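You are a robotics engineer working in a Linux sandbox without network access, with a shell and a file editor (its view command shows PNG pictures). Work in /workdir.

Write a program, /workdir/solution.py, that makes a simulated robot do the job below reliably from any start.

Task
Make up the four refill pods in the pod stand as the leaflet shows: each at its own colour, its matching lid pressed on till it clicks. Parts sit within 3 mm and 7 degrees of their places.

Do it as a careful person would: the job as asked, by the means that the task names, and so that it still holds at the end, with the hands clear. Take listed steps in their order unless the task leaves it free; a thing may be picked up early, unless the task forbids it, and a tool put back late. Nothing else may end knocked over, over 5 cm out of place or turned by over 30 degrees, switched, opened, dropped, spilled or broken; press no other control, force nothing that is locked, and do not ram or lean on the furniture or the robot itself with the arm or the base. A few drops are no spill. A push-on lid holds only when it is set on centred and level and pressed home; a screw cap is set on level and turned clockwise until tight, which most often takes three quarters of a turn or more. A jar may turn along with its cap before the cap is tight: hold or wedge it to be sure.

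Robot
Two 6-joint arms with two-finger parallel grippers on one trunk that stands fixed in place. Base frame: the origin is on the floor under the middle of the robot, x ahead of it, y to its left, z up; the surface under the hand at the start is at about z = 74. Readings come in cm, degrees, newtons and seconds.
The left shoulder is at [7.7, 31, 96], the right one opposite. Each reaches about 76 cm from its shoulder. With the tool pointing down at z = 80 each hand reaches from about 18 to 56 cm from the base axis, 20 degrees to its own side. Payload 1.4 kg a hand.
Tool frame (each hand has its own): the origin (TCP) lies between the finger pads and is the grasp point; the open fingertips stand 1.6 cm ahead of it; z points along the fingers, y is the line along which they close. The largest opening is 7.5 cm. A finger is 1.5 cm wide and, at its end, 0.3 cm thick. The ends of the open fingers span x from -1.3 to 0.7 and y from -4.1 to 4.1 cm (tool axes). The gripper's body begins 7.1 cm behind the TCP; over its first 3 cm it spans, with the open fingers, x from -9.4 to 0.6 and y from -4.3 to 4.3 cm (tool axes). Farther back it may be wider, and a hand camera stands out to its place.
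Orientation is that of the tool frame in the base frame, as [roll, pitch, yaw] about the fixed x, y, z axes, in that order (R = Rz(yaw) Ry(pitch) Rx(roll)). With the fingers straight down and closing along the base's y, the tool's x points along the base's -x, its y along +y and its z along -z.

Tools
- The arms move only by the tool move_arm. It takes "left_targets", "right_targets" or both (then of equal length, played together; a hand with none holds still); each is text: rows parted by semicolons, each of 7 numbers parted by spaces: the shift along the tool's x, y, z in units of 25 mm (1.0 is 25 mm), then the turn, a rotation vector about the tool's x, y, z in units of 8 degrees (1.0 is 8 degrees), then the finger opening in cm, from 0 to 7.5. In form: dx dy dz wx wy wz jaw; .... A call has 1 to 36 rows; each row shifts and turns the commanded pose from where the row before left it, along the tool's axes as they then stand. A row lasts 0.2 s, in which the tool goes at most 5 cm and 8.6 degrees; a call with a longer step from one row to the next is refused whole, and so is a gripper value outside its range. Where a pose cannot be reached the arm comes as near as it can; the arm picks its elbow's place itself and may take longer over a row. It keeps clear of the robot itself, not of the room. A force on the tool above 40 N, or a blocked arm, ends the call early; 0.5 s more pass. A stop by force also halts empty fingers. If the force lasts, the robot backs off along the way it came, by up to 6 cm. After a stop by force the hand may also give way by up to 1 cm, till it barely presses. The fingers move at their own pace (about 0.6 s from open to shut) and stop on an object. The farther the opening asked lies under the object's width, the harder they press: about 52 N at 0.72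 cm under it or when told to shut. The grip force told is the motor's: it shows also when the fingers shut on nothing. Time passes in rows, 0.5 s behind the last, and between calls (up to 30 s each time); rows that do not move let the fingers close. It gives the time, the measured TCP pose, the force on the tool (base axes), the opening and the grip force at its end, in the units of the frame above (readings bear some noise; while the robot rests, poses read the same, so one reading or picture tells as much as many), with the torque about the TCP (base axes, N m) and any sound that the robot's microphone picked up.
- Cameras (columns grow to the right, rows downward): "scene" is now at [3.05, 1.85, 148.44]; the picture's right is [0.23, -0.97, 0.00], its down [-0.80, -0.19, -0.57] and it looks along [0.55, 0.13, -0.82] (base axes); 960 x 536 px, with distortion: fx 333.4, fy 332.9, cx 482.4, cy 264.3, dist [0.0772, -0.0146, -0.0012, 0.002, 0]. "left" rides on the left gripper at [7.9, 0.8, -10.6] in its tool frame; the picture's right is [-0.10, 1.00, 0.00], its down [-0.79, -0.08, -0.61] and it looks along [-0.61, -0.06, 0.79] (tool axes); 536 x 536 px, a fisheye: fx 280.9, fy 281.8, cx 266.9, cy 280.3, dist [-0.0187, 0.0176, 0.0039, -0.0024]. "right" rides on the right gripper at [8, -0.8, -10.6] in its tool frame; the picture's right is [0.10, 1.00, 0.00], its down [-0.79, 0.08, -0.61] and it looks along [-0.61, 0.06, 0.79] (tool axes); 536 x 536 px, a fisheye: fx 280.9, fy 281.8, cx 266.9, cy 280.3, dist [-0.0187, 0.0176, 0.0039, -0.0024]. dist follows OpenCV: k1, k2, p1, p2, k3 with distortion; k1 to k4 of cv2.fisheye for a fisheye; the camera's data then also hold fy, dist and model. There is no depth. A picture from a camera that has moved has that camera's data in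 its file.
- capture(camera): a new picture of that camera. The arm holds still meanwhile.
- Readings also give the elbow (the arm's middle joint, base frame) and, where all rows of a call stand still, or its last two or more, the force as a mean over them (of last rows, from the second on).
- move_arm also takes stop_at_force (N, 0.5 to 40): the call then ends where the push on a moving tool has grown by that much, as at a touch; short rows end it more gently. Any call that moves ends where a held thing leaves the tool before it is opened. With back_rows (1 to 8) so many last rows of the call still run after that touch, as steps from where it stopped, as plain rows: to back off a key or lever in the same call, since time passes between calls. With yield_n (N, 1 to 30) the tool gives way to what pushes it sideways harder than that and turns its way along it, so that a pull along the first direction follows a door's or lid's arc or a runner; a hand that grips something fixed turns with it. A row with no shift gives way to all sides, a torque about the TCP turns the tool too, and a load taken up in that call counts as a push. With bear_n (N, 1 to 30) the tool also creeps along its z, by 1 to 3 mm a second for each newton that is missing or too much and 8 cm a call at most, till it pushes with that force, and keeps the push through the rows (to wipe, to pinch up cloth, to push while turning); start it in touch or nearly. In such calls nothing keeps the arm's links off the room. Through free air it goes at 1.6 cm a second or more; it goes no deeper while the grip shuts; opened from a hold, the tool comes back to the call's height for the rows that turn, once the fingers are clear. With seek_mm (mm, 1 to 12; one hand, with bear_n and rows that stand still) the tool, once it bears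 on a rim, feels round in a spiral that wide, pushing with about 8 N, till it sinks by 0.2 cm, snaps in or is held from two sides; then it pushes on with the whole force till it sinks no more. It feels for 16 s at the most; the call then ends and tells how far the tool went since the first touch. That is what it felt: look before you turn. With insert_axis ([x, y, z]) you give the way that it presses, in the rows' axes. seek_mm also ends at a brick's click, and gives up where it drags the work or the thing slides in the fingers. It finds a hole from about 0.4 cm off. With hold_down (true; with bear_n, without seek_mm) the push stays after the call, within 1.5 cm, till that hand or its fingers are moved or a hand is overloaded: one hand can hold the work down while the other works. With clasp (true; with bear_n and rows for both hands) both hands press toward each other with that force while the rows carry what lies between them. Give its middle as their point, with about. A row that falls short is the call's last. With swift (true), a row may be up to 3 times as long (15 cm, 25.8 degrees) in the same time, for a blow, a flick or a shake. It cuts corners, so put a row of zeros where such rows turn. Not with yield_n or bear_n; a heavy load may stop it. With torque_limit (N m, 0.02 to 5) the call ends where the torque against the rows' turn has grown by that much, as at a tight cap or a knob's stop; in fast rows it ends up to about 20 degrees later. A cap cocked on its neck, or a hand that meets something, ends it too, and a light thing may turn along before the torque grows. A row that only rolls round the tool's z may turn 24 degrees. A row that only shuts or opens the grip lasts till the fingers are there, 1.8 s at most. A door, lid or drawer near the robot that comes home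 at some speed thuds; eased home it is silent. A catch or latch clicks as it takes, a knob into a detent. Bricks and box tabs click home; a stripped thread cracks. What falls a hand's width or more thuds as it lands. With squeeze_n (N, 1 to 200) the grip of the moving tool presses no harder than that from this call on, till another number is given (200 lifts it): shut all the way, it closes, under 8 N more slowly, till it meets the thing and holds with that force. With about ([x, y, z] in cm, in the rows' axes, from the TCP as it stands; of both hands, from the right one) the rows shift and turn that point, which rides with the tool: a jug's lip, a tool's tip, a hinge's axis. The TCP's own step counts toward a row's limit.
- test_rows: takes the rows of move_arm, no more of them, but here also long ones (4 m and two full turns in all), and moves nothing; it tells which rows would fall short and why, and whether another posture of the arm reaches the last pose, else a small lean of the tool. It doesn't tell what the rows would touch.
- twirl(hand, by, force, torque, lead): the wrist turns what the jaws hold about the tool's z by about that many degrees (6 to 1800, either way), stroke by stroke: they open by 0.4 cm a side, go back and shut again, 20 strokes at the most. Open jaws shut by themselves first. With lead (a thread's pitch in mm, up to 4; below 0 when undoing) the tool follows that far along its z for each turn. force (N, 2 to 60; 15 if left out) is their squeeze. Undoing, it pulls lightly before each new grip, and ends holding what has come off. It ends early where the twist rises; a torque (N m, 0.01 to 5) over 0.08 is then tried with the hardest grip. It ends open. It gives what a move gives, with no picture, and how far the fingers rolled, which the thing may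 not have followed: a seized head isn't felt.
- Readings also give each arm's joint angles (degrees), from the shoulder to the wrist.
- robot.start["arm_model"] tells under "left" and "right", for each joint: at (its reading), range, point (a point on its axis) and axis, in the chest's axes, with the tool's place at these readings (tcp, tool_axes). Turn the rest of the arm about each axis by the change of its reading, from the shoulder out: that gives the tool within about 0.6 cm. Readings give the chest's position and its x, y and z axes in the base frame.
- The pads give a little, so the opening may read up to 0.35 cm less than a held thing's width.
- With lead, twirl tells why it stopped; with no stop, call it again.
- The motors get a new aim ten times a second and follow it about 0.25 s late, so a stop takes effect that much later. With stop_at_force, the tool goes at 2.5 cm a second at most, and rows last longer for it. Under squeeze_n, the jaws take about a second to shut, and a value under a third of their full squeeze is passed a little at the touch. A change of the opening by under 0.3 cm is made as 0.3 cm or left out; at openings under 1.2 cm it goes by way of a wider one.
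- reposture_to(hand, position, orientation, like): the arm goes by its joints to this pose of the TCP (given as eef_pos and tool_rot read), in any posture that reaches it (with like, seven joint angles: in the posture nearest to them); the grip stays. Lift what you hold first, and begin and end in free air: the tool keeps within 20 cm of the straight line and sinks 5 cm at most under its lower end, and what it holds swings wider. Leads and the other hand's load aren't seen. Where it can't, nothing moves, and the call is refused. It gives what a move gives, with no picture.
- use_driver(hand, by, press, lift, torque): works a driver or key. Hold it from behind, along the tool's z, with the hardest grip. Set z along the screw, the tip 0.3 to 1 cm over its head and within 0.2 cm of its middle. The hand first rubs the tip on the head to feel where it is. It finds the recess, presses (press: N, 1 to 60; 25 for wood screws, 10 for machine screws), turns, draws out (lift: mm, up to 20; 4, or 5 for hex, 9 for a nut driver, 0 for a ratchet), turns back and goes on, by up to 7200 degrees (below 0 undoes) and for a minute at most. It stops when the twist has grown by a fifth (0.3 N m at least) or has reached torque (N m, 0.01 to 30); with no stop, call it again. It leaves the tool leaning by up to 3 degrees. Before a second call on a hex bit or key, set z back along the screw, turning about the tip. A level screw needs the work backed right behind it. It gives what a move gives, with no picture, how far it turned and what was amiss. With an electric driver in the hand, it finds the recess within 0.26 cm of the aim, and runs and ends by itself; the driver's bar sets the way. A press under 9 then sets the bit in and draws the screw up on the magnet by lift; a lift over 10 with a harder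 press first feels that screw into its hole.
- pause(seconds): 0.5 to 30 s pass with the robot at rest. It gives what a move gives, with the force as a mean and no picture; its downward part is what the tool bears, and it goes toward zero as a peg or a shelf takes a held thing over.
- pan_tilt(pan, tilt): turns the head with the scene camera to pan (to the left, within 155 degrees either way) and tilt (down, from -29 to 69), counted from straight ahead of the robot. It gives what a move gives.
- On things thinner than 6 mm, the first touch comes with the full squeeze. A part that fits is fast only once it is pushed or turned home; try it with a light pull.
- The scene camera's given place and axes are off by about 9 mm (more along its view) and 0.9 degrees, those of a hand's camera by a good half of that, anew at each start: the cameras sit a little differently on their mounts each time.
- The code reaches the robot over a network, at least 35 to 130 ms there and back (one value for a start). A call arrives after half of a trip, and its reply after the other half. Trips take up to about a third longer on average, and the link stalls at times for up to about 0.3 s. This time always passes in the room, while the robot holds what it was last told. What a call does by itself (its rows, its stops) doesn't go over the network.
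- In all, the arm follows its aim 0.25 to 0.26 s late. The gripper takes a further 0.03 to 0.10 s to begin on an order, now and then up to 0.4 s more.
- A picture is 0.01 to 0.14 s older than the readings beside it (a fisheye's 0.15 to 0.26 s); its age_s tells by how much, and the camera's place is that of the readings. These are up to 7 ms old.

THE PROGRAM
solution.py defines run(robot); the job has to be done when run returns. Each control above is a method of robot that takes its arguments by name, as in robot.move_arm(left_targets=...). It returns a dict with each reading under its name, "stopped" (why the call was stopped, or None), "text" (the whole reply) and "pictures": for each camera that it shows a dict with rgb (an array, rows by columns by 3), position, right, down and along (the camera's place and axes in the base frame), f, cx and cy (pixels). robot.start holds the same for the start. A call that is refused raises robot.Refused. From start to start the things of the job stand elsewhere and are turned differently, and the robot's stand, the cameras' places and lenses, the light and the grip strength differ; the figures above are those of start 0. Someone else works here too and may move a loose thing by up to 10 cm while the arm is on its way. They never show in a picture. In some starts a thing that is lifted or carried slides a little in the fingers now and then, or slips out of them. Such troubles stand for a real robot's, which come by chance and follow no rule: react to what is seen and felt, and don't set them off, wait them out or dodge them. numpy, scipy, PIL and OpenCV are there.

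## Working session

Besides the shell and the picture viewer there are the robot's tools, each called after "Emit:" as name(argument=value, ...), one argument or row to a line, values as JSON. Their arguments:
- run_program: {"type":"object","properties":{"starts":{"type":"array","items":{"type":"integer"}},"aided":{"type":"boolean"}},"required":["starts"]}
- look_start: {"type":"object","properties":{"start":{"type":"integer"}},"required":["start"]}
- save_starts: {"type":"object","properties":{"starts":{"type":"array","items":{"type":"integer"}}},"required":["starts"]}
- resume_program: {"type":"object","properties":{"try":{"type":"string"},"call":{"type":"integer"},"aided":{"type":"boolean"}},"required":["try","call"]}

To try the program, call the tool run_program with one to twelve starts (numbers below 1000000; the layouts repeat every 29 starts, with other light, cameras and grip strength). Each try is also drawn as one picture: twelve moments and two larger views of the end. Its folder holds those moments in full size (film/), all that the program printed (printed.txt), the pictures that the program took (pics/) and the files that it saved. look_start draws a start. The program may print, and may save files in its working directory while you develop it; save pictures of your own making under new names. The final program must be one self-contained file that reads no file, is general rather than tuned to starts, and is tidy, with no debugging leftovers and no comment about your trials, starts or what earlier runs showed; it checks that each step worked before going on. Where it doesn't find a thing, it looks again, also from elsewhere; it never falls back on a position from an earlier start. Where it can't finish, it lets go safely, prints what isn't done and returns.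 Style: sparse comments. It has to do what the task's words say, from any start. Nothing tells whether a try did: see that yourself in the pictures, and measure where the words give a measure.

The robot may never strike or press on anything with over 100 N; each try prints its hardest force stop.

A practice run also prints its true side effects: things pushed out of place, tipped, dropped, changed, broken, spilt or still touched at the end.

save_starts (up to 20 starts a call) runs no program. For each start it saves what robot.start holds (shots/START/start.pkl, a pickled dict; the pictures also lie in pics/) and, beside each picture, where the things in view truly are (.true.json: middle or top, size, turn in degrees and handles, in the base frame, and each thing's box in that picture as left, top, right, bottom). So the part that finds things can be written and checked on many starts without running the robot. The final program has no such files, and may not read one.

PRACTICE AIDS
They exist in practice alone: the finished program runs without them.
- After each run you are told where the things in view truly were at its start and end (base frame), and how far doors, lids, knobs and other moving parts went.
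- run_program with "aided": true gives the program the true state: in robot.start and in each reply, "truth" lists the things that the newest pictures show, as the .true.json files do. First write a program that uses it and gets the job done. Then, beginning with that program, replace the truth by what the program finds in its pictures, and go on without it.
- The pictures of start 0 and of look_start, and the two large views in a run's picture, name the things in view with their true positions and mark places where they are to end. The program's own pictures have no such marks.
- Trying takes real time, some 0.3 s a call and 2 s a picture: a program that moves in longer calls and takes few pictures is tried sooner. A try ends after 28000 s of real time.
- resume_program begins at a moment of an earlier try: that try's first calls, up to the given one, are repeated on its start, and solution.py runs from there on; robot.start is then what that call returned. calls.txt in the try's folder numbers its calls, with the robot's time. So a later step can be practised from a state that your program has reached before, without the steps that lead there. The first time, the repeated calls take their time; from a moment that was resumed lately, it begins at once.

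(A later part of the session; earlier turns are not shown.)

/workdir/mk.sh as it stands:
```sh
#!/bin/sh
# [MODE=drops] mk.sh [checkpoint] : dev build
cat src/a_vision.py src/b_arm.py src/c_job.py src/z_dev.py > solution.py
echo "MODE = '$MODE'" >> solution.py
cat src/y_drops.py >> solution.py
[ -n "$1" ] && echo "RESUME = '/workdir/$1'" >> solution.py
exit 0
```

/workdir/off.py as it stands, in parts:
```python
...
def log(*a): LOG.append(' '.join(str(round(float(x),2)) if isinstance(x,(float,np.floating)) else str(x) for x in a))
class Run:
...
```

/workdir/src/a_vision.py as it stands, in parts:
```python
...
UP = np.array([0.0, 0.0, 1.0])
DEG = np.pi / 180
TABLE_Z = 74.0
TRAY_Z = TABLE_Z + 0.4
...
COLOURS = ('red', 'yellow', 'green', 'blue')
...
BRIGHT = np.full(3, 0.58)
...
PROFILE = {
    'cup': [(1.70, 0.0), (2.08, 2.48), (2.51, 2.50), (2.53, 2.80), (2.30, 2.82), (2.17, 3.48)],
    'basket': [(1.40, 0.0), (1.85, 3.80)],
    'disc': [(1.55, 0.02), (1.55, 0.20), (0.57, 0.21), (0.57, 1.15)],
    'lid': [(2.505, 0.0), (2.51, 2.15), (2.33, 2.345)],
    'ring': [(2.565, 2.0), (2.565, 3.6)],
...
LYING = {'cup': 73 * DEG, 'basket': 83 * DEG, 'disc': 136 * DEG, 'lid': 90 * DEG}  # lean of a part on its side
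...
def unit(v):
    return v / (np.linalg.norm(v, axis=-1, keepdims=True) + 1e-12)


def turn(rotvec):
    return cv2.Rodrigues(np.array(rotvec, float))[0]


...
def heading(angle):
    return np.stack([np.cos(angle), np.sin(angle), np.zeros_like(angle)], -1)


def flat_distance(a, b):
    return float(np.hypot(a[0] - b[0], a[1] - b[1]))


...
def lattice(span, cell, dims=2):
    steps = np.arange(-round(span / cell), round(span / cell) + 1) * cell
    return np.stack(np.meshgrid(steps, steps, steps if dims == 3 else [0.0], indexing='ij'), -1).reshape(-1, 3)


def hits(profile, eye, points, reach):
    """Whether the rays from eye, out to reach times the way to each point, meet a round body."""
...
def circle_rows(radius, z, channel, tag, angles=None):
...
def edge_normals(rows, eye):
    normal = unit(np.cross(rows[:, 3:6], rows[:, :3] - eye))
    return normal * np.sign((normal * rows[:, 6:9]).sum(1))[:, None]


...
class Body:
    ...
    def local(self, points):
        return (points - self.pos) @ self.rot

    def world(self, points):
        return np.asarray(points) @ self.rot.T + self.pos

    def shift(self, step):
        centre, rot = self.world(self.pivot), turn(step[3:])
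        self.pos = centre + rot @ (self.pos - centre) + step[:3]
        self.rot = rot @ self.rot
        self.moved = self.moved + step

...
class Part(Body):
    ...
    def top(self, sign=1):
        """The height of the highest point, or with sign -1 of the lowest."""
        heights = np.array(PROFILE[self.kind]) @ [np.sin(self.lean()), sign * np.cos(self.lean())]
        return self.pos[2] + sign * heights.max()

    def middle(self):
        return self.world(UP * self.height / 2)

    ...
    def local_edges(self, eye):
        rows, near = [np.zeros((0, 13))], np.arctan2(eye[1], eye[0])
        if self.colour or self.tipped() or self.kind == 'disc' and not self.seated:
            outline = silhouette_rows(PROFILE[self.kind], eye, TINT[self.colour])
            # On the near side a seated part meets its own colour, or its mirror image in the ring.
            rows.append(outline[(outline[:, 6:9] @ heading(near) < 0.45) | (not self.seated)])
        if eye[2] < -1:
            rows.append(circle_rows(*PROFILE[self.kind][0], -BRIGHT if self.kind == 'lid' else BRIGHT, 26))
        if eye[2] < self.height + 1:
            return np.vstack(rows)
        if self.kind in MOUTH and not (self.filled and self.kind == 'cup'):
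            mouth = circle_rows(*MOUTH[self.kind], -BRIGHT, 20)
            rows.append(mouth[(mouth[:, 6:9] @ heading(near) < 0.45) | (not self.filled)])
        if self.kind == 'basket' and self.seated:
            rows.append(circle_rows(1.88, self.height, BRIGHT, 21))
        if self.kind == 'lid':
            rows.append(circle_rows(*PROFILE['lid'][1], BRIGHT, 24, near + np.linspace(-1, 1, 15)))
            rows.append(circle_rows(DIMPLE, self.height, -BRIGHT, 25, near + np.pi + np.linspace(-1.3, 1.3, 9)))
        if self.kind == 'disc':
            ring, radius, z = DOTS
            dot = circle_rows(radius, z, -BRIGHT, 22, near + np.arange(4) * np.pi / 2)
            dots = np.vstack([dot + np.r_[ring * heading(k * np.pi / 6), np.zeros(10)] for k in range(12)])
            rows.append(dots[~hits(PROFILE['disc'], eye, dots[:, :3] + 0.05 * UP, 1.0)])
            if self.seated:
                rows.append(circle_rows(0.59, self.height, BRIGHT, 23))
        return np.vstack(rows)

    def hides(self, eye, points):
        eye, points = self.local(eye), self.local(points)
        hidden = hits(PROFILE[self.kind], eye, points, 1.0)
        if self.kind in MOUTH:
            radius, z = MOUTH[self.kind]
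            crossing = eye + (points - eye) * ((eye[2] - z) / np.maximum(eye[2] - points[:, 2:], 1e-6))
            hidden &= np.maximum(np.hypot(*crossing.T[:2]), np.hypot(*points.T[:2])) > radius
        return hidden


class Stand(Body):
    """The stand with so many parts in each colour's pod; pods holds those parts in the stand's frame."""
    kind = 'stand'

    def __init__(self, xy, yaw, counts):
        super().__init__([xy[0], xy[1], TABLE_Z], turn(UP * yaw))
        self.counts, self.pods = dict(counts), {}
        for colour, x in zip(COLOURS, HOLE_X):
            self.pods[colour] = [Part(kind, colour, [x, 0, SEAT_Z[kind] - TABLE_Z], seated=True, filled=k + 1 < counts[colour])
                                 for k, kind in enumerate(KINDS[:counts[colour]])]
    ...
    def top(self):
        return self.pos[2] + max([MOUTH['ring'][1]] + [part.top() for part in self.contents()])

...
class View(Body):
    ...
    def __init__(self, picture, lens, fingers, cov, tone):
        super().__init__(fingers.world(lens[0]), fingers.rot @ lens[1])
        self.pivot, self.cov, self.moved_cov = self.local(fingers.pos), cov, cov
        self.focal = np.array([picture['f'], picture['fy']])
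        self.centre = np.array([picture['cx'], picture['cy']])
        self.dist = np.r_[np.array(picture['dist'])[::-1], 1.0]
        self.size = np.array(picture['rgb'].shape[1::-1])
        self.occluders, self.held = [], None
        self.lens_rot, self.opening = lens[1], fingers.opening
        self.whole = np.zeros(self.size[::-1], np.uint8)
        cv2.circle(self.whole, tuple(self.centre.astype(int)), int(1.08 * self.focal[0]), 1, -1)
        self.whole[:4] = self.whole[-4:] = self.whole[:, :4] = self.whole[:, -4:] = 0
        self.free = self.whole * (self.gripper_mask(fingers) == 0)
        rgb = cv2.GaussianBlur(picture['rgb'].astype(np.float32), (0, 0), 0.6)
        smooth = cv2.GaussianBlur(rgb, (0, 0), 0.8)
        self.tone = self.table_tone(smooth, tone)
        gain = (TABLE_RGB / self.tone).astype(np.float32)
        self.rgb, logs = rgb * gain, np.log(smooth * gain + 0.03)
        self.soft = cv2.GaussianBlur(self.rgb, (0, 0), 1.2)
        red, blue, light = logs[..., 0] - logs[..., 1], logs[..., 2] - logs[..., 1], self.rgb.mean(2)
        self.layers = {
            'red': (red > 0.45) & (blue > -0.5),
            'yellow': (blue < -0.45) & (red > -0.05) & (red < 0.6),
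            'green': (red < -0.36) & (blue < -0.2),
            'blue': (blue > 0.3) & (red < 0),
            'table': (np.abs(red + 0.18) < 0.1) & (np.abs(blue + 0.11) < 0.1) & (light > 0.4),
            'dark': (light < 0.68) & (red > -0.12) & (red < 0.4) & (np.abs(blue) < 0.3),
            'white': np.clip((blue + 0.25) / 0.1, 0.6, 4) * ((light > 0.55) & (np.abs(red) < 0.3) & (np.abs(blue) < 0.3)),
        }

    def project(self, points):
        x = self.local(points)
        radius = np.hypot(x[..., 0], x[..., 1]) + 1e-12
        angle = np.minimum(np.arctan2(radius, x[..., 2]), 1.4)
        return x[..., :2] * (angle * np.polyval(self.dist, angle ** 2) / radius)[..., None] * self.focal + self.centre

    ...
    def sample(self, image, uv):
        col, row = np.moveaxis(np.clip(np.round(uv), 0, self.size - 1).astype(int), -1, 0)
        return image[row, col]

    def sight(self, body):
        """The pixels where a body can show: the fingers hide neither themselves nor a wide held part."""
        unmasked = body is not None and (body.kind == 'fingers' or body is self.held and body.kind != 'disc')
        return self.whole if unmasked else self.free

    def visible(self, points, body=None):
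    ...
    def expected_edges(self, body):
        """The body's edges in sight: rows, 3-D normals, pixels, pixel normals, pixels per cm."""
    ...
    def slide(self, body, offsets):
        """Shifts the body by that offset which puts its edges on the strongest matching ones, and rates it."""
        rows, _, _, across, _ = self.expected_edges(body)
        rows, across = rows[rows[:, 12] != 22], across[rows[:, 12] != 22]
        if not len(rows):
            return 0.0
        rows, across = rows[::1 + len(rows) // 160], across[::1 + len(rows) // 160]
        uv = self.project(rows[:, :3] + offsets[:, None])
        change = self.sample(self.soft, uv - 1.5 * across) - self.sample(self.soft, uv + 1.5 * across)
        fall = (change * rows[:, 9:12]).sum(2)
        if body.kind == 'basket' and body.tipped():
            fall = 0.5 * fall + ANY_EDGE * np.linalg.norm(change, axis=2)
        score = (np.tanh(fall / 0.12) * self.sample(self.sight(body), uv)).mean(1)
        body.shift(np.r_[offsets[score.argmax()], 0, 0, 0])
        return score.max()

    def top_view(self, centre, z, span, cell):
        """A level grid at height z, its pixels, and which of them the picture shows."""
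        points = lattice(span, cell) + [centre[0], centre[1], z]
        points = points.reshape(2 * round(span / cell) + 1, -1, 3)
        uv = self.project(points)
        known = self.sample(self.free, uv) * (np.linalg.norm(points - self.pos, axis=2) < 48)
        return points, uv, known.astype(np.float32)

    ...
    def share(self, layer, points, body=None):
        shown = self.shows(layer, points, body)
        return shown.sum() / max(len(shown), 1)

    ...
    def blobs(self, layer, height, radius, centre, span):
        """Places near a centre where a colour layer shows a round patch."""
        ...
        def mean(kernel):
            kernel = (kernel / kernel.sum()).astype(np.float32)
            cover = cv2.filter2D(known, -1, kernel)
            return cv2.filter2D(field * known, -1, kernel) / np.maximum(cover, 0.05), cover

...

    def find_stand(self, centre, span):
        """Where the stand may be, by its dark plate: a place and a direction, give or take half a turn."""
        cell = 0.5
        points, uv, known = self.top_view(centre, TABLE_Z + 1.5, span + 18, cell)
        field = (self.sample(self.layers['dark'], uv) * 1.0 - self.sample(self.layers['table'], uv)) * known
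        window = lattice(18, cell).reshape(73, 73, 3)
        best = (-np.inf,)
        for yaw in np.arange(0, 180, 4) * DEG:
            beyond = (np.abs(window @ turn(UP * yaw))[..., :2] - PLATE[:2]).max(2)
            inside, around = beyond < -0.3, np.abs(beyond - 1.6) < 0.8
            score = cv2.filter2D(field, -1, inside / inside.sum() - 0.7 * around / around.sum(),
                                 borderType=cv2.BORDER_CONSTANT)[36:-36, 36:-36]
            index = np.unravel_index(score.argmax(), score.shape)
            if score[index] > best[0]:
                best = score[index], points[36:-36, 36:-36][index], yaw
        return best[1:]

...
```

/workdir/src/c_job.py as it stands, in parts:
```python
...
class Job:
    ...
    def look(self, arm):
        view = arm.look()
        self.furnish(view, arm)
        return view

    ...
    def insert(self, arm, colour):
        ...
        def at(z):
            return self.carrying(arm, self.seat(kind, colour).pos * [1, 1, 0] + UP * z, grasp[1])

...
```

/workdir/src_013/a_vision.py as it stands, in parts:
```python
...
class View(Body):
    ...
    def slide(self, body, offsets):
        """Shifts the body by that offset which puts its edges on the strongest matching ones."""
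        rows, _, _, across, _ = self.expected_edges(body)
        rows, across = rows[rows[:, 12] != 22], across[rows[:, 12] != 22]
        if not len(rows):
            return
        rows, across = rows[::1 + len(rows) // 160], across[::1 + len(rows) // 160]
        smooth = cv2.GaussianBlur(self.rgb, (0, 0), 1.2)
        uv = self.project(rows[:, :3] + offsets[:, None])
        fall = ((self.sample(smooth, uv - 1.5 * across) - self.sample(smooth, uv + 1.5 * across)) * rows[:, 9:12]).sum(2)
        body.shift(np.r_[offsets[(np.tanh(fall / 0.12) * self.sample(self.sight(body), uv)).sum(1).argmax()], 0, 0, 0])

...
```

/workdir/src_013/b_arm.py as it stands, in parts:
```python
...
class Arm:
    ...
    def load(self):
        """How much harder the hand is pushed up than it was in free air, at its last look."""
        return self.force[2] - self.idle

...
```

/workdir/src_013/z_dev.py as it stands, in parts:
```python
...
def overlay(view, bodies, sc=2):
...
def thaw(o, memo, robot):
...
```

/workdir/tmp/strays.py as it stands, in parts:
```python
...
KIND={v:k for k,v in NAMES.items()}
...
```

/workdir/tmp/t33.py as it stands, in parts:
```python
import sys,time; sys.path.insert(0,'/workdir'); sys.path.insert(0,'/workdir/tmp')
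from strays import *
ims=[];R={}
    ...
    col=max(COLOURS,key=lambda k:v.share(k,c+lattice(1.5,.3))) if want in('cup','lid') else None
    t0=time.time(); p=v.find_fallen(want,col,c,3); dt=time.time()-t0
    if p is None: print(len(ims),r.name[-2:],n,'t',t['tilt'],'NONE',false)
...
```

View /workdir/tmp/a.png

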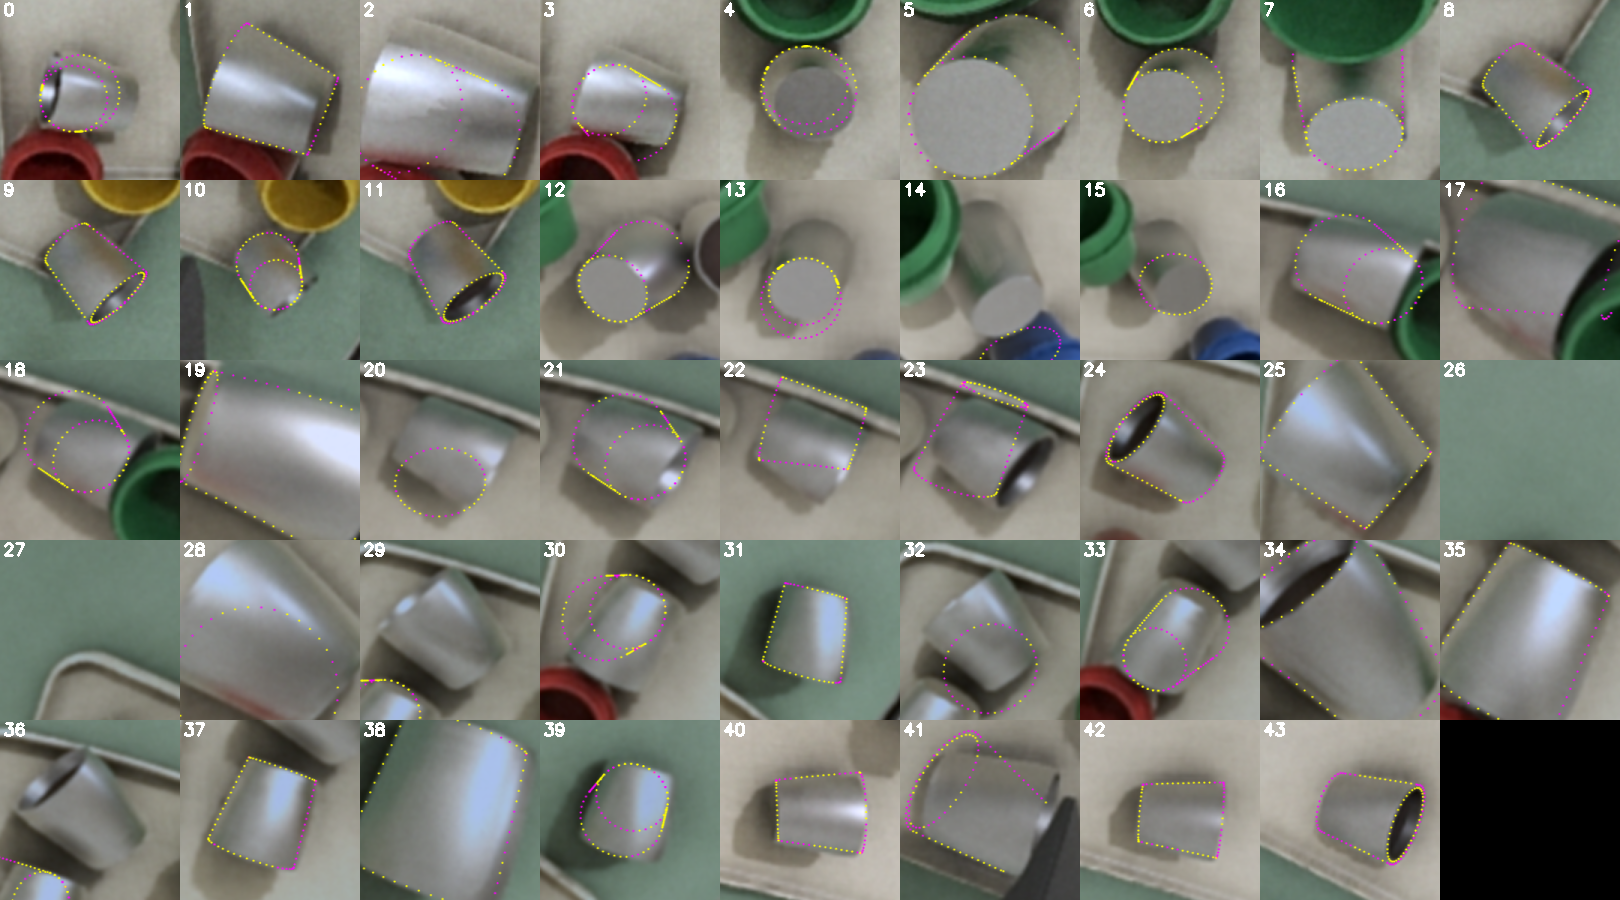

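```bash
cd /workdir && export OMP_NUM_THREADS=1 OPENBLAS_NUM_THREADS=1 && cat > tmp/fallen.py <<'E'
import sys; sys.path.insert(0,'/workdir')
from off import *
import off
P=dict(sig=0.10,c=0.45,lam=1.0,chroma=3.0,along=0.7,g0=-0.045,gw=0.03)
def prep(v):
    logs=np.log(cv2.GaussianBlur(v.rgb,(0,0),0.9)+0.05)
    light=logs.mean(2,keepdims=True)
    v.feat=light*0.58+P['chroma']*(logs-light)*(light>-0.7)
    red,blue=logs[...,0]-logs[...,1],logs[...,2]-logs[...,1]
    v.layers['grey']=np.clip((blue-P['g0'])/P['gw']/2+0.5,0,1)*((light[...,0]>-0.55)&(np.abs(red)<0.2)&(blue<0.3))
def skin(part,eye):
    """points of the visible surface, their area as seen, normal"""
    prof=[(0.0,0.0)]+PROFILE[part.kind]+[(0.0,part.height)]
    out=heading(np.arange(20)*np.pi/10); pts=[];nrm=[];mouth=[]
    for k,((r0,z0),(r1,z1)) in enumerate(zip(prof,prof[1:])):
        n=int(np.hypot(r1-r0,z1-z0)/0.5)+1
        for s in (np.arange(n)+0.5)/n:
            r=r0+s*(r1-r0); pts.append(out*r+UP*(z0+s*(z1-z0))); nrm.append((out*(z1-z0)-UP*(r1-r0))/n*r*np.pi/10); mouth+= [k==len(prof)-2]*20
    pts=part.world(np.vstack(pts)); nrm=np.vstack(nrm)@part.rot.T; to=unit(eye-pts); area=(nrm*to).sum(1)
    ok=area>0; n=unit(nrm); refl=2*(n*to).sum(1)*n[:,2]-to[:,2]
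    return pts[ok],area[ok],refl[ok],np.array(mouth)[ok]
def rate(v,part,offsets):
    rows,_,uv,across,scale=v.expected_edges(part)
    if len(rows)<10: return -99
    ray=unit(rows[:,:3]-v.pos); length=0.27*np.linalg.norm(np.cross(ray,rows[:,3:6]),axis=1)
    uv=v.project(rows[:,:3]+offsets[:,None]); along=across[:,::-1]*[1,-1]
    d=lambda w:np.linalg.norm(v.sample(v.feat,uv-1.3*w)-v.sample(v.feat,uv+1.3*w),axis=2)
    E=((np.tanh(np.maximum(d(across)-P['along']*d(along),0)/P['sig'])-P['c'])*v.sample(v.free,uv))@length
    pts,area,refl,mouth=skin(part,v.pos); ok=v.visible(pts,part); pts,area,refl,mouth=pts[ok],area[ok],refl[ok],mouth[ok]
    uv=v.project(pts+offsets[:,None])
    if part.kind=='basket':
        g=v.sample(v.layers['grey'],uv); dk=v.sample(v.layers['dark'],uv)
        R=np.where(mouth,np.maximum(dk,0.5*g)-0.5,(g-0.5)*(refl>0.15))@area
    else:
        R=(v.sample(v.layers[part.colour or 'grey'],uv)-0.5)@area
    s=E+P['lam']*R; k=s.argmax(); part.shift(np.r_[offsets[k],0,0,0]); part.ER=E[k],R[k]
    return s[k]
def posed(kind,colour,xy,floor,lean,angle):
    part=Part(kind,colour,[0,0,0],turn(lean*heading(angle-np.pi/2)*-1))
    part.pos=np.r_[xy[:2]-part.middle()[:2],floor-part.top(-1)]; part.pivot=UP*part.height/2
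    part.h=lean,angle
    return part
def match_fallen(v,kind,colour,near):
    bare=v.share('table',circle_rows(3.0,0,UP,0)[:,:3]+[near[0],near[1],TABLE_Z])>0.5
    floor=TABLE_Z if bare else TRAY_Z; G=[]
    for lean in (0,50*DEG,LYING[kind],150*DEG,np.pi):
        for angle in np.linspace(0,2*np.pi,int(16*np.sin(lean))+1,endpoint=False):
            part=posed(kind,colour,near,floor,lean,angle); ray=near-v.pos
            aim=part.world(UP*part.height*np.clip(0.5+np.cos(lean),0,1))+UP*np.sin(lean)
            part.pos+= (v.pos+ray*(aim[2]-v.pos[2])/ray[2]-aim)*[1,1,0]
            G.append((rate(v,part,lattice(1.2,0.15)),part))
    F=[]
    for s,part in sorted(G,key=lambda g:-g[0])[:6]:
        for step in (8,4):
            lean,angle=part.h; best=(s,part)
            for da in (-step,0,step):
                q=posed(kind,colour,part.middle(),floor,lean,angle+da*DEG); q.pos[2]=part.pos[2]
                best=max(best,(rate(v,q,lattice(0.2,0.1,3)*[1,1,1.5]),q),key=lambda g:g[0])
            s,part=best
        part.match=s-(2.0 if part.h[0] in (50*DEG,150*DEG) else 0); F.append((part.match,part))
    v.fits=F
    return max(F,key=lambda f:f[0])[1]
def find_fallen(v,kind,colour,centre,span):
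    prep(v)
    peaks=v.blobs(colour or 'grey',0.8 if kind=='disc' else 2.6,1.3,centre,span)
    best=None
    for p in peaks:
        if v.visible(p[None])[0]:
            q=match_fallen(v,kind,colour,p)
            if best is None or q.match>best.match: best,fits=q,v.fits
    if best: v.fits=fits
    return best
E
sed -i 's/^from strays import \*/from strays import *\nimport fallen/; s/p=v.find_fallen(want,col,c,3)/p=fallen.find_fallen(v,want,col,c,2.2)/; s/,.m%.2f.%p.match,/,np.round(p.ER,1),/' tmp/t33.py && timeout 500 python tmp/t33.py basket
```

```text
0 20 25 t 83 e0.4 [6.6 2.6] (9.16, 83, -116) (7.34, 150, 4) 
1 20 28 t 83 e0.2 [5.6 3.7] (9.28, 83, -116) (6.85, 83, 98) 
2 20 31 t 83 e1.1 [4.2 2.9] (7.07, 83, 63) (6.85, 83, -98) 
3 20 39 t 83 e0.8 [9.1 2.5] (9.64, 150, 12) (6.47, 83, 57) 
4 20 39 t 180 e0.3 [12.6  2. ] (14.56, 180, 0) (3.82, 50, 170) 
5 20 42 t 180 e0.2 [10.3  2.7] (13.0, 180, -7) (6.02, 83, -14) 
6 20 50 t 180 e0.3 [12.4  2.1] (14.41, 180, 8) (6.43, 83, 180) 
7 20 53 t 180 e0.2 [6.1 2.2] (8.31, 180, 8) (3.88, 83, -90) 
8 20 75 t 53 e0.7 [5.4 1.8] (7.21, 180, 4) (6.27, 50, 83) 
9 20 86 t 53 e0.7 [8.4 1.3] (7.75, 150, 12) (7.26, 50, 79) 
10 20 89 t 53 e0.6 [9.9 1. ] (8.91, 150, -4) (6.34, 83, -153) 
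11 20 92 t 53 e1.0 [8.9 0.2] (7.11, 150, 0) (6.55, 50, -178) 
12 22 28 t 146 e1.0 [7.1 2.5] (7.59, 150, 82) (5.95, 83, 71) 
13 22 40 t 180 e0.2 [9.8 2.8] (12.58, 180, -7) (5.86, 83, -90) 
14 22 43 t 180 e0.4 [6.1 1.8] (7.88, 180, -4) (3.29, 83, 67) 
15 22 51 t 180 e0.3 [8.5 0.1] (8.65, 180, -7) (3.24, 83, 34) 
16 23 28 t 83 e1.0 [9.  1.2] (10.17, 180, 0) (6.82, 83, 86) 
17 23 31 t 83 e0.5 [5.6 2.7] (8.25, 83, 79) (4.71, 150, -82) 
18 23 40 t 83 e1.0 [8.2 1.9] (8.06, 150, -45) (7.16, 83, 79) 
19 23 43 t 83 e0.6 [8.6 2.3] (10.89, 180, 8) (10.54, 83, 82) 
20 23 62 t 83 e0.9 [5.9 1.4] (7.29, 83, -18) (7.26, 150, -82) 
21 23 73 t 83 e1.2 [8.1 2.2] (8.35, 150, -90) (7.9, 83, 78) 
22 23 90 t 83 e0.5 [8.  2.4] (8.38, 150, -57) (7.65, 83, 82) 
23 23 93 t 83 e0.1 [8.4 3.7] (12.08, 83, 79) (9.26, 150, -45) 
24 24 17 t 83 e0.2 [8.5 2.4] (10.88, 83, -126) (4.98, 83, 49) 
25 24 20 t 83 e0.1 [6.  2.9] (8.91, 83, -120) (5.47, 150, -7) 
26 24 28 t 83 NONE []
27 24 28 t 83 NONE []
28 24 31 t 83 e0.3 [2.5 2.2] (4.68, 83, -122) (4.36, 83, 67) 
29 24 39 t 83 e0.5 [6.  1.1] (7.15, 83, 157) (7.13, 83, -131) 
30 24 39 t 83 e0.2 [6.6 3.5] (10.07, 83, -18) (8.05, 83, 153) 
31 24 50 t 83 e0.8 [10.5  1. ] (9.51, 150, 122) (9.39, 83, 22) 
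32 24 50 t 83 e0.4 [4.9 2.5] (7.41, 83, -135) (7.34, 83, 171) 
33 24 50 t 83 e0.1 [6.7 3. ] (9.76, 83, -18) (8.06, 180, -7) 
34 24 53 t 83 e0.4 [7.4 1.7] (9.18, 83, -126) (5.53, 83, -32) 
35 24 53 t 83 e0.3 [4.4 3. ] (7.45, 83, -12) (4.89, 83, 161) 
36 24 61 t 83 e0.3 [6.9 2. ] (8.9, 83, -131) (8.46, 180, 4) 
37 24 61 t 83 e0.2 [6.8 3.5] (10.29, 83, -7) (8.41, 150, 4) 
38 24 64 t 83 e1.5 [7.5 1.3] (6.83, 150, 53) (6.3, 83, 18) 
39 24 72 t 83 e1.6 [10.9  1.7] (10.61, 150, 49) (9.17, 83, 22) 
40 t2 85 t 83 e0.5 [6. 4.] (9.93, 83, 104) (6.68, 150, 53) 
41 t2 87 t 83 e0.2 [2.9 2.5] (5.37, 83, 108) (3.88, 83, -94) 
42 t2 119 t 83 e0.8 [4.7 3.1] (7.79, 83, 94) (4.62, 150, -32) 
43 t2 133 t 83 e1.0 [9.  3.5] (12.51, 83, 104) (7.16, 150, -32) 
3.116692066192627
```

```bash
cd /workdir && export OMP_NUM_THREADS=1 OPENBLAS_NUM_THREADS=1 && python - <<'E'
s=open('src/a_vision.py').read()
a="""            rows.append(circle_rows(*PROFILE[self.kind][0], -BRIGHT if self.kind == 'lid' else BRIGHT, 26))
"""
b="""            foot = circle_rows(*PROFILE[self.kind][0], -BRIGHT if self.kind == 'lid' else BRIGHT, 26)
            rows.append(foot[hits(PROFILE[self.kind], eye, foot[:, :3] + 0.012 * edge_normals(foot, eye), 9.0)])
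"""
assert a in s
open('src/a_vision.py','w').write(s.replace(a,b))
E
./mk.sh; cat > tmp/t35.py <<'E'
"""terms of the score for all hypotheses and offsets, cached"""
import sys,time; sys.path.insert(0,'/workdir'); sys.path.insert(0,'/workdir/tmp')
from strays import *
from fallen import *
def terms(v,part,offsets):
    rows,_,uv,across,scale=v.expected_edges(part)
    if len(rows)<10: return None
    ray=unit(rows[:,:3]-v.pos); length=np.where(rows[:,12]>=10,0.25,0.27)*np.linalg.norm(np.cross(ray,rows[:,3:6]),axis=1)
    inner=rows[:,12]>=20
    uv=v.project(rows[:,:3]+offsets[:,None]); along=across[:,::-1]*[1,-1]
    d=lambda w:np.linalg.norm(v.sample(v.feat,uv-1.3*w)-v.sample(v.feat,uv+1.3*w),axis=2)
    A,B,free=d(across),d(along),v.sample(v.free,uv)
    T=[]
    for m in (~inner,inner):
        T.append(free@(length*m))
        for sig in (0.04,0.08,0.16): T.append((np.tanh(np.maximum(A-B,0)/sig)*free)@(length*m))
        T.append((np.maximum(A*A-B*B,0)/(A*A+B*B+0.04**2)*free)@(length*m))
    pts,area,refl,mouth=skin(part,v.pos); ok=v.visible(pts,part); pts,area,refl,mouth=pts[ok],area[ok],refl[ok],mouth[ok]
    uv=v.project(pts+offsets[:,None]); g=v.sample(v.layers['grey'],uv); dk=v.sample(v.layers['dark'],uv)*1.0
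    foot=np.abs(part.local(pts)[:,2])<1e-3; sky=(refl>0.15)&~mouth
    rough=np.minimum(v.sample(v.rough,uv)/0.03,1)
    T+=[(g-.5)@(area*sky),(g-.5)@(area*(~sky&~mouth)),(dk-.5)@(area*mouth),dk@(area*~mouth),rough@(area*foot),rough@(area*~foot&~mouth) if 0 else rough@(area*(~foot&~mouth))]
    return np.array(T).T.astype(np.float32)
HEAD={('20',83):-116,('20',53):80,('22',146):111,('23',83):80,('t2',83):104}
out=[];R={}
for i,(name,n,t,c,up,vp,vr) in enumerate(x for x in pickle.load(open('/workdir/tmp/strays.pkl','rb')) if x[2]['name']=='coffee basket'):
    if i in(26,27): continue
    r=R.get(name) or R.setdefault(name,Run(name)); job,arm=r.at(n); v=job.look(arm); v.pos,v.rot=vp,vr; up=thaw(up,{},None)
    v.occluders=[job.stand]+[p for p in up if flat_distance(p.middle(),c)>=2.5]; prep(v)
    v.rough=np.hypot(cv2.Sobel(v.feat.mean(2),cv2.CV_32F,1,0),cv2.Sobel(v.feat.mean(2),cv2.CV_32F,0,1))/8
    x=t['centre']; head=HEAD.get((name[-2:],t['tilt']),0)
    if name[-2:]=='24': head=20 if x[1]>55 else -128 if x[0]>46 else -123 if n<39 else -14
    floor=TABLE_Z if x[2]<75.9 else TRAY_Z; H=[]
    for lean in (0,50*DEG,LYING['basket'],150*DEG,np.pi):
        for angle in np.linspace(0,2*np.pi,int((24 if lean==LYING['basket'] else 16)*np.sin(lean))+1,endpoint=False):
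            H.append((lean/DEG,angle/DEG,terms(v,posed('basket',None,c,floor,lean,angle),lattice(1.3,0.1))))
    out.append((i,name,n,t['tilt'],head,np.linalg.norm(c-v.pos),H))
pickle.dump(out,open('/workdir/tmp/terms.pkl','wb'))
E
time python tmp/t35.py; cat > tmp/t36.py <<'E'
import pickle,numpy as np,itertools
D=pickle.load(open('/workdir/tmp/terms.pkl','rb'))
def right(l,a,t,h):
    if t==180: return l==180
    if t==146: return l>=150
    return abs(l-t)<35 and abs((a-h+180)%360-180)<=23
def margins(w,pen):
    M=[]
    for i,name,n,t,h,d,H in D:
        s=[((T@w).max()-pen*(round(l) in(50,150)),right(round(l),a,t,h),l,a) for l,a,T in H if T is not None and l>0]
        M.append((max(x[0] for x in s if x[1]),max(x for x in s if not x[1])))
    return M
def W(k,c,ki,ci,wi,sky,side,mo,dk,foot,rough=0):
    w=np.zeros(16,np.float32); w[0]=-c; w[k]=1; w[5]=-ci*wi; w[5+ki]=wi; w[10:]=sky,side,mo,-dk,-foot,rough; return w
if __name__=='__main__':
    res=[]
    for k,c,wi,sky,side,foot in itertools.product((1,2,3,4),(.3,.5),(0.5,1),(1,2),(0,.5),(0,1.5)):
        m=np.array([a-b[0] for a,b in margins(W(k,c,3,.5,wi,sky,side,1,1,foot),2)]); res.append((np.tanh(m/1.5).mean().round(3),(m>0).sum(),k,c,wi,sky,side,foot))
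    for r in sorted(res)[::-1][:12]: print(*r)
E
time python tmp/t36.py
```

```text
0.555 33 2 0.5 1 2 0 1.5
0.547 33 4 0.3 1 2 0 1.5
0.546 33 4 0.5 1 2 0 0
0.544 34 2 0.5 1 1 0 1.5
0.542 34 3 0.5 1 2 0 0
0.542 34 3 0.3 1 2 0 1.5
0.542 33 1 0.5 1 2 0 1.5
0.541 33 4 0.5 1 2 0 1.5
0.538 33 2 0.3 1 2 0 1.5
0.535 35 4 0.3 1 1 0 1.5
0.534 33 4 0.5 1 2 0.5 0
0.533 34 3 0.5 1 2 0 1.5
real	2m58.383s
user	2m54.531s
sys	0m1.172s

real	0m3.938s
user	0m3.796s
sys	0m0.124s
```

```bash
cd /workdir && export OMP_NUM_THREADS=1 OPENBLAS_NUM_THREADS=1 && cat > tmp/t37.py <<'E'
import sys; sys.path.insert(0,'/workdir/tmp')
from t36 import *
for w in (W(4,.35,4,.4,1,1.5,0,1,1,1.5),):
    for (i,name,n,t,h,d,H),(a,b) in zip(D,margins(w,2)):
        if a-b[0]<1.2: print(i,name[-2:],n,'t',t,'h',h,'d%.0f'%d,'right %.1f'%a,'wrong %.1f'%b[0],round(b[2]),round(b[3]))
    print(np.round([a for a,b in margins(w,2)],1))
# simple coordinate search
def obj(p):
    m=np.array([a-b[0] for a,b in margins(W(4,p[0],4,p[1],p[2],p[3],p[4],p[5],p[6],p[7],p[8]),p[9])]); return np.tanh(m/1.5).mean(),(m>0).sum()
p=np.array([.35,.4,1,1.5,0,1,1,1.5,0,2.]); st=np.array([.1,.1,.25,.5,.25,.5,.5,.75,.15,1]); best=obj(p)
for it in range(4):
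    for k in range(10):
        for s in(-1,1):
            q=p.copy(); q[k]+=s*st[k]; o=obj(q)
            if o[0]>best[0]+.004: p,best=q,o
print(p,best)
E
timeout 400 python tmp/t37.py
```

```text
1 20 28 t 83 h -116 d24 right 7.3 wrong 6.6 83 60
3 20 39 t 83 h -116 d27 right 6.4 wrong 6.4 83 75
12 22 28 t 146 h 111 d27 right 4.4 wrong 5.6 83 315
16 23 28 t 83 h 80 d25 right 6.9 wrong 6.3 83 255
22 23 90 t 83 h 80 d28 right 5.9 wrong 5.3 83 240
28 24 31 t 83 h -123 d15 right 5.5 wrong 4.7 83 60
29 24 39 t 83 h -14 d26 right 4.3 wrong 5.2 83 225
30 24 39 t 83 h -128 d27 right 4.1 wrong 7.8 83 150
32 24 50 t 83 h -14 d26 right 4.4 wrong 6.9 83 225
33 24 50 t 83 h -128 d28 right 3.7 wrong 6.8 83 150
34 24 53 t 83 h -14 d16 right 3.3 wrong 5.0 83 225
35 24 53 t 83 h -128 d16 right 2.3 wrong 7.6 83 345
36 24 61 t 83 h -14 d26 right 5.0 wrong 5.3 83 225
37 24 61 t 83 h -128 d27 right 3.1 wrong 8.7 83 345
[ 6.6  7.3  7.9  6.4 10.7 12.  10.5  6.2  4.5  5.1  4.1  6.2  4.4 10.9
  5.4  4.2  6.9  6.7  6.4  8.   6.8  6.6  5.9  9.7  8.4  7.4  5.5  4.3
  4.1  7.1  4.4  3.7  3.3  2.3  5.   3.1  6.9  7.7  8.   6.4  8.1 12.5]
[0.45 0.6  1.25 1.5  0.   1.   1.   0.75 0.   0.  ] (np.float64(0.5962624744005203), np.int64(36))
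```

```bash
cd /workdir && export OMP_NUM_THREADS=1 OPENBLAS_NUM_THREADS=1 && sed -i 's/^def right/D=[(i,name,n,t,{-14:-128,-128:-14}.get(h,h),d,H) for i,name,n,t,h,d,H in D]\ndef right/' tmp/t36.py && timeout 400 python tmp/t37.py && python tmp/t36.py
```

```text
1 20 28 t 83 h -116 d24 right 7.3 wrong 6.6 83 60
3 20 39 t 83 h -116 d27 right 6.4 wrong 6.4 83 75
12 22 28 t 146 h 111 d27 right 4.4 wrong 5.6 83 315
16 23 28 t 83 h 80 d25 right 6.9 wrong 6.3 83 255
22 23 90 t 83 h 80 d28 right 5.9 wrong 5.3 83 240
28 24 31 t 83 h -123 d15 right 5.5 wrong 4.7 83 60
29 24 39 t 83 h -128 d26 right 5.2 wrong 5.2 83 165
30 24 39 t 83 h -14 d27 right 7.4 wrong 7.8 83 150
33 24 50 t 83 h -14 d28 right 6.4 wrong 6.8 83 150
36 24 61 t 83 h -128 d26 right 5.3 wrong 5.0 83 330
[ 6.6  7.3  7.9  6.4 10.7 12.  10.5  6.2  4.5  5.1  4.1  6.2  4.4 10.9
  5.4  4.2  6.9  6.7  6.4  8.   6.8  6.6  5.9  9.7  8.4  7.4  5.5  5.2
  7.4  7.1  6.9  6.4  5.   7.6  5.3  8.7  6.9  7.7  8.   6.4  8.1 12.5]
[ 0.45  0.5   1.25  2.5  -0.5   0.5   2.    0.75 -0.15  0.  ] (np.float64(0.9239314266691526), np.int64(42))
0.831 40 4 0.5 1 2 0 0
0.831 40 2 0.5 1 2 0 1.5
0.828 41 1 0.5 1 2 0 1.5
0.825 41 2 0.5 0.5 2 0 1.5
0.819 40 4 0.3 1 2 0 1.5
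0.815 40 4 0.5 1 2 0 1.5
0.813 40 2 0.3 1 2 0 1.5
0.812 38 2 0.5 1 2 0 0
0.804 41 1 0.5 0.5 2 0 1.5
0.797 41 4 0.5 0.5 2 0 1.5
0.797 39 3 0.5 1 2 0 0
0.795 41 4 0.3 0.5 2 0 1.5
```

```bash
cd /workdir && export OMP_NUM_THREADS=1 OPENBLAS_NUM_THREADS=1 && python - <<'E'
s=open('src/a_vision.py').read()
def rep(a,b):
    global s
    assert s.count(a)==1,(s.count(a),a)
    s=s.replace(a,b)
# slide goes back to what it was
rep("strongest matching ones, and rates it.","strongest matching ones.")
rep("""        if not len(rows):
            return 0.0
""","""        if not len(rows):
            return
""")
i=s.index("        change = self.sample(self.soft"); j=s.index("    def top_view")
s=s[:i]+"""        fall = ((self.sample(self.soft, uv - 1.5 * across) - self.sample(self.soft, uv + 1.5 * across)) * rows[:, 9:12]).sum(2)
        score = (np.tanh(fall / 0.12) * self.sample(self.sight(body), uv)).sum(1)
        body.shift(np.r_[offsets[score.argmax()], 0, 0, 0])

"""+s[j:]
rep("""        self.layers = {
""","""        self.hues = 3 * logs - 2.42 * logs.mean(2, keepdims=True)
        self.layers = {
""")
rep("""            'white': np.clip""","""            'grey': np.clip((blue + 0.075) / 0.06, 0, 1) * ((light > 0.53) & (np.abs(red) < 0.2) & (blue < 0.3)),
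            'white': np.clip""")
rep("""    def hides(self, eye, points):
        eye, points = self.local(eye), self.local(points)
""","""    def skin(self, eye):
        \"\"\"Patches of the hull that face the eye: points, areas as seen, which mirror the ceiling, which span the top.\"\"\"
        hull, out = [(0.0, 0.0), *PROFILE[self.kind], (0.0, self.height)], heading(np.arange(20) * np.pi / 10)
        patches = []
        for (r0, z0), (r1, z1) in zip(hull, hull[1:]):
            count = int(np.hypot(r1 - r0, z1 - z0) / 0.5) + 1
            for r, z in np.linspace((r0, z0), (r1, z1), 2 * count + 1)[1::2]:
                patches.append(np.c_[out * r + UP * z, (out * (z1 - z0) - UP * (r1 - r0)) * r * np.pi / 10 / count])
        patches = np.vstack(patches)
        points, normals = self.world(patches[:, :3]), patches[:, 3:] @ self.rot.T
        back = unit(eye - points)
        area = (normals * back).sum(1)
        upward = 2 * area * normals[:, 2] / (normals ** 2).sum(1) - back[:, 2] > 0.15
        return [values[area > 0] for values in (points, area, upward, patches[:, 2] > self.height - 1e-3)]

    def hides(self, eye, points):
        eye, points = self.local(eye), self.local(points)
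""")
rep("""class Stand(Body):
""","""def resting(kind, colour, place, lean, angle):
    \"\"\"A part that rests on a place, leaning toward the heading angle.\"\"\"
    part = Part(kind, colour, [0, 0, 0], turn(lean * heading(angle + np.pi / 2)))
    part.pos = place - np.r_[part.middle()[:2], part.top(-1)]
    return part


def rests(kind):
    \"\"\"The leans and headings in which a part may come to rest, alone or against something.\"\"\"
    return [(lean, angle) for lean, count in ((0, 1), (50 * DEG, 12), (LYING[kind], 24), (155 * DEG, 8), (np.pi, 1))
            for angle in np.arange(count) * 2 * np.pi / count]


class Stand(Body):
""")
i=s.index("    def find_fallen"); j=s.index("    def find_stand")
s=s[:i]+'''    def rate(self, part, offsets):
        """Shifts a part to where its outline and its surface account best for the picture, and rates that."""
        rows, _, _, across, _ = self.expected_edges(part)
        uv = self.project(rows[:, :3] + offsets[:, None])
        cross, along = (((self.sample(self.hues, uv - 1.3 * way) - self.sample(self.hues, uv + 1.3 * way)) ** 2).sum(2)
                        for way in (across, across[:, ::-1] * [1, -1]))
        length = 0.26 * np.linalg.norm(np.cross(unit(rows[:, :3] - self.pos), rows[:, 3:6]), axis=1)
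        score = (np.maximum(cross - along, 0) / (cross + along + 0.0016) - 0.45) * self.sample(self.free, uv) @ length
        points, area, upward, top = part.skin(self.pos)
        area, uv = area * self.visible(points, part), self.project(points + offsets[:, None])
        own, dark = (self.sample(self.layers[layer], uv) - 0.5 for layer in (part.colour or 'grey', 'dark'))
        if part.kind == 'basket':  # bright steel is grey only where it mirrors the ceiling
            own = np.where(top, 0.7 * dark, own * np.where(upward, 2.2, -0.4) - 1.5 * (dark > 0))
        score += own @ area
        part.shift(np.r_[offsets[score.argmax()], 0, 0, 0])
        part.match = score.max()
        return part

    def try_rests(self, kind, colour, near):
        """A fallen part near a place, fitted and rated in each way that it may rest."""
        bare = self.share('table', circle_rows(3.0, 0, UP, 0)[:, :3] + [near[0], near[1], TABLE_Z]) > 0.5
        place = np.array([near[0], near[1], TABLE_Z if bare else TRAY_Z])
        return [self.rate(resting(kind, colour, place, *rest), lattice(1.56, 0.13)) for rest in rests(kind)]

    def find_fallen(self, kind, colour, centre, span):
        """A part that has fallen, however it lies, or None."""
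        peaks = self.blobs(colour or 'grey', 0.8 if kind == 'disc' else 2.7, 1.3, centre, span)
        fits = [part for peak in peaks if self.visible(peak[None])[0] for part in self.try_rests(kind, colour, peak)]
        self.fits = fits
        return max(fits, key=lambda part: part.match, default=None)

'''+s[j:]
open('src/a_vision.py','w').write(s)
E
./mk.sh; cat > tmp/t33.py <<'E'
import sys,time; sys.path.insert(0,'/workdir'); sys.path.insert(0,'/workdir/tmp')
from strays import *
ims=[];R={}
for name,n,t,c,up,vp,vr in pickle.load(open('/workdir/tmp/strays.pkl','rb')):
    want=KIND[t['name']]
    if want not in sys.argv[2:]: continue
    r=R.get(name) or R.setdefault(name,Run(name)); job,arm=r.at(n); v=job.look(arm); v.pos,v.rot=vp,vr; up=thaw(up,{},None)
    false=[(str(p),round(float(p.match),2)) for p in up if flat_distance(p.middle(),c)<2.5]
    v.occluders=[job.stand]+[p for p in up if flat_distance(p.middle(),c)>=2.5]
    col=max(COLOURS,key=lambda k:v.share(k,c+lattice(1.5,.3))) if want in('cup','lid') else None
    t0=time.time(); p=v.find_fallen(want,col,c,2.2); dt=time.time()-t0
    if p is None: print(len(ims),r.name[-2:],n,'t',t['tilt'],'NONE',false)
    else:
        sc=sorted([(round(float(q.match),1),round(q.lean()/DEG),round(np.arctan2(q.rot[1,2],q.rot[0,2])/DEG)) for q in v.fits])[::-1]
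        alt=[x for x in sc if abs(x[1]-sc[0][1])>35 or 30<x[1]<150 and abs((x[2]-sc[0][2]+180)%360-180)>40][:1]
        print(len(ims),r.name[-2:],n,'t%d'%t['tilt'],'e%.1f'%np.linalg.norm(p.middle()-c),*sc[0],'|',*alt[0],false or '',flush=True)
    im=cv2.copyMakeBorder(overlay(v,[p] if p else [],3),200,200,200,200,0); x,y=(v.project(c)*3).astype(int)+200
    im=cv2.resize(im[y-120:y+120,x-120:x+120],(160,160),interpolation=cv2.INTER_AREA); cv2.putText(im,str(len(ims)),(3,15),0,.55,(255,255,255),2); ims.append(im)
print(dt)
while len(ims)%10: ims.append(ims[0]*0)
cv2.imwrite('/workdir/tmp/%s.png'%sys.argv[1],np.vstack([np.hstack(ims[i:i+10]) for i in range(0,len(ims),10)]))
E
(timeout 500 python tmp/t33.py a basket > tmp/o1.txt 2>&1 &  timeout 500 python tmp/t33.py b cup disc > tmp/o2.txt 2>&1; wait); paste -d' ' - - < tmp/o1.txt; cat tmp/o2.txt
```

```text
0 20 25 t83 e0.2 7.3 83 -120 | 5.0 83 75  1 20 28 t83 e0.1 8.8 83 -120 | 7.0 83 60 
2 20 31 t83 e0.3 10.0 83 -120 | 6.8 83 75  3 20 39 t83 e0.2 7.8 83 -120 | 7.4 83 75 
4 20 39 t180 e0.3 11.8 180 0 | 3.5 83 -105  5 20 42 t180 e0.2 12.2 180 0 | 4.2 83 -135 
6 20 50 t180 e0.3 11.8 180 0 | 3.1 83 60  7 20 53 t180 e0.1 7.4 180 0 | 5.3 83 -90 
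8 20 75 t53 e0.4 4.9 155 -90 | 4.6 83 75  9 20 86 t53 e0.3 4.1 155 -45 | 4.1 83 60 
10 20 89 t53 e0.2 6.1 50 90 | 5.2 155 0  11 20 92 t53 e0.1 4.4 50 90 | 3.9 155 0 
12 22 28 t146 e1.4 8.0 155 0 | 6.9 83 -45  13 22 40 t180 e0.0 12.8 180 0 | 5.8 83 -90 
14 22 43 t180 e0.0 7.7 180 0 | 2.4 83 135  15 22 51 t180 e0.1 4.4 180 0 | -0.5 83 -135 
16 23 28 t83 e0.3 9.4 83 90 | 7.3 83 -105  17 23 31 t83 e0.2 7.8 83 75 | 4.9 83 -120 
18 23 40 t83 e0.2 7.4 83 75 | 6.2 83 -90  19 23 43 t83 e0.2 10.0 83 90 | 8.5 155 90 
20 23 62 t83 e0.1 8.2 83 75 | 6.4 155 -45  21 23 73 t83 e0.9 7.4 155 -90 | 7.2 83 75 
22 23 90 t83 e0.2 7.4 83 75 | 7.1 155 -45  23 23 93 t83 e0.1 10.8 83 75 | 5.1 83 -105 
24 24 17 t83 e0.1 7.5 83 -120 | 0.6 83 60  25 24 20 t83 e0.1 9.1 83 -120 | 5.8 83 60 
26 24 28 t 83 NONE [] 27 24 28 t 83 NONE []
28 24 31 t83 e0.1 6.5 83 -120 | 5.9 155 -90  29 24 39 t83 e0.9 7.2 155 45 | 5.6 83 -135 
30 24 39 t83 e0.2 10.4 83 -15 | 7.6 83 150  31 24 50 t83 e0.4 9.3 83 30 | 7.2 155 0 
32 24 50 t83 e0.2 6.6 83 -135 | 5.7 155 45  33 24 50 t83 e0.2 9.7 83 -15 | 7.4 155 -45 
34 24 53 t83 e0.1 4.9 83 -135 | 1.3 83 -30  35 24 53 t83 e0.1 9.8 83 -15 | 5.4 83 180 
36 24 61 t83 e1.2 5.7 180 0 | 5.4 83 -135  37 24 61 t83 e0.1 10.8 83 -15 | 7.2 155 0 
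38 24 64 t83 e0.3 8.9 83 30 | 5.7 155 135  39 24 72 t83 e0.4 10.1 83 15 | 7.4 155 45 
40 t2 85 t83 e0.4 11.4 83 105 | 7.5 83 -75  41 t2 87 t83 e0.1 8.0 83 105 | 5.4 83 -75 
42 t2 119 t83 e0.7 10.1 83 105 | 6.2 83 -75  43 t2 133 t83 e0.8 12.5 83 105 | 5.2 155 -45 
3.662508010864258 
0 20 171 t180 e0.4 10.7 180 0 | 10.5 136 60 
1 20 174 t180 e0.5 9.1 180 0 | 5.4 136 60 
2 20 182 t180 e0.5 10.1 180 0 | 9.1 136 75 
3 20 196 t180 e0.5 8.1 180 0 | 3.8 136 90 
4 22 17 t74 e0.2 18.5 73 -150 | 14.3 155 -90 
5 22 20 t74 e0.2 15.5 73 -150 | 11.2 155 -135 
6 22 28 t74 e0.3 15.1 73 -150 | 12.4 155 -135 
7 22 31 t74 e0.0 16.7 73 -150 | 12.9 73 120 
8 22 76 t180 e0.2 17.7 180 0 | 15.4 0 0 
9 22 79 t180 e0.4 15.3 180 0 | 13.9 0 0 
10 22 88 t166 e0.7 17.9 0 0 | 17.1 180 0 
11 22 88 t180 e0.2 13.2 180 0 | 11.8 0 0 
12 22 91 t166 e0.3 18.9 155 45 | 17.8 73 -150 
13 22 91 t180 e0.3 15.8 180 0 | 13.4 73 -165 
14 22 94 t166 e0.7 19.3 0 0 | 18.7 180 0 
15 22 97 t166 e0.6 17.4 155 90 | 17.2 73 -120 
16 24 72 t74 e0.3 21.4 73 -120 | 17.5 50 150 
17 24 75 t74 e0.4 21.0 73 -120 | 16.1 50 180 
18 24 83 t74 e0.3 22.1 73 -120 | 16.7 50 180 
19 24 86 t74 e0.3 21.6 73 -120 | 17.9 50 180 
11.25247311592102
```

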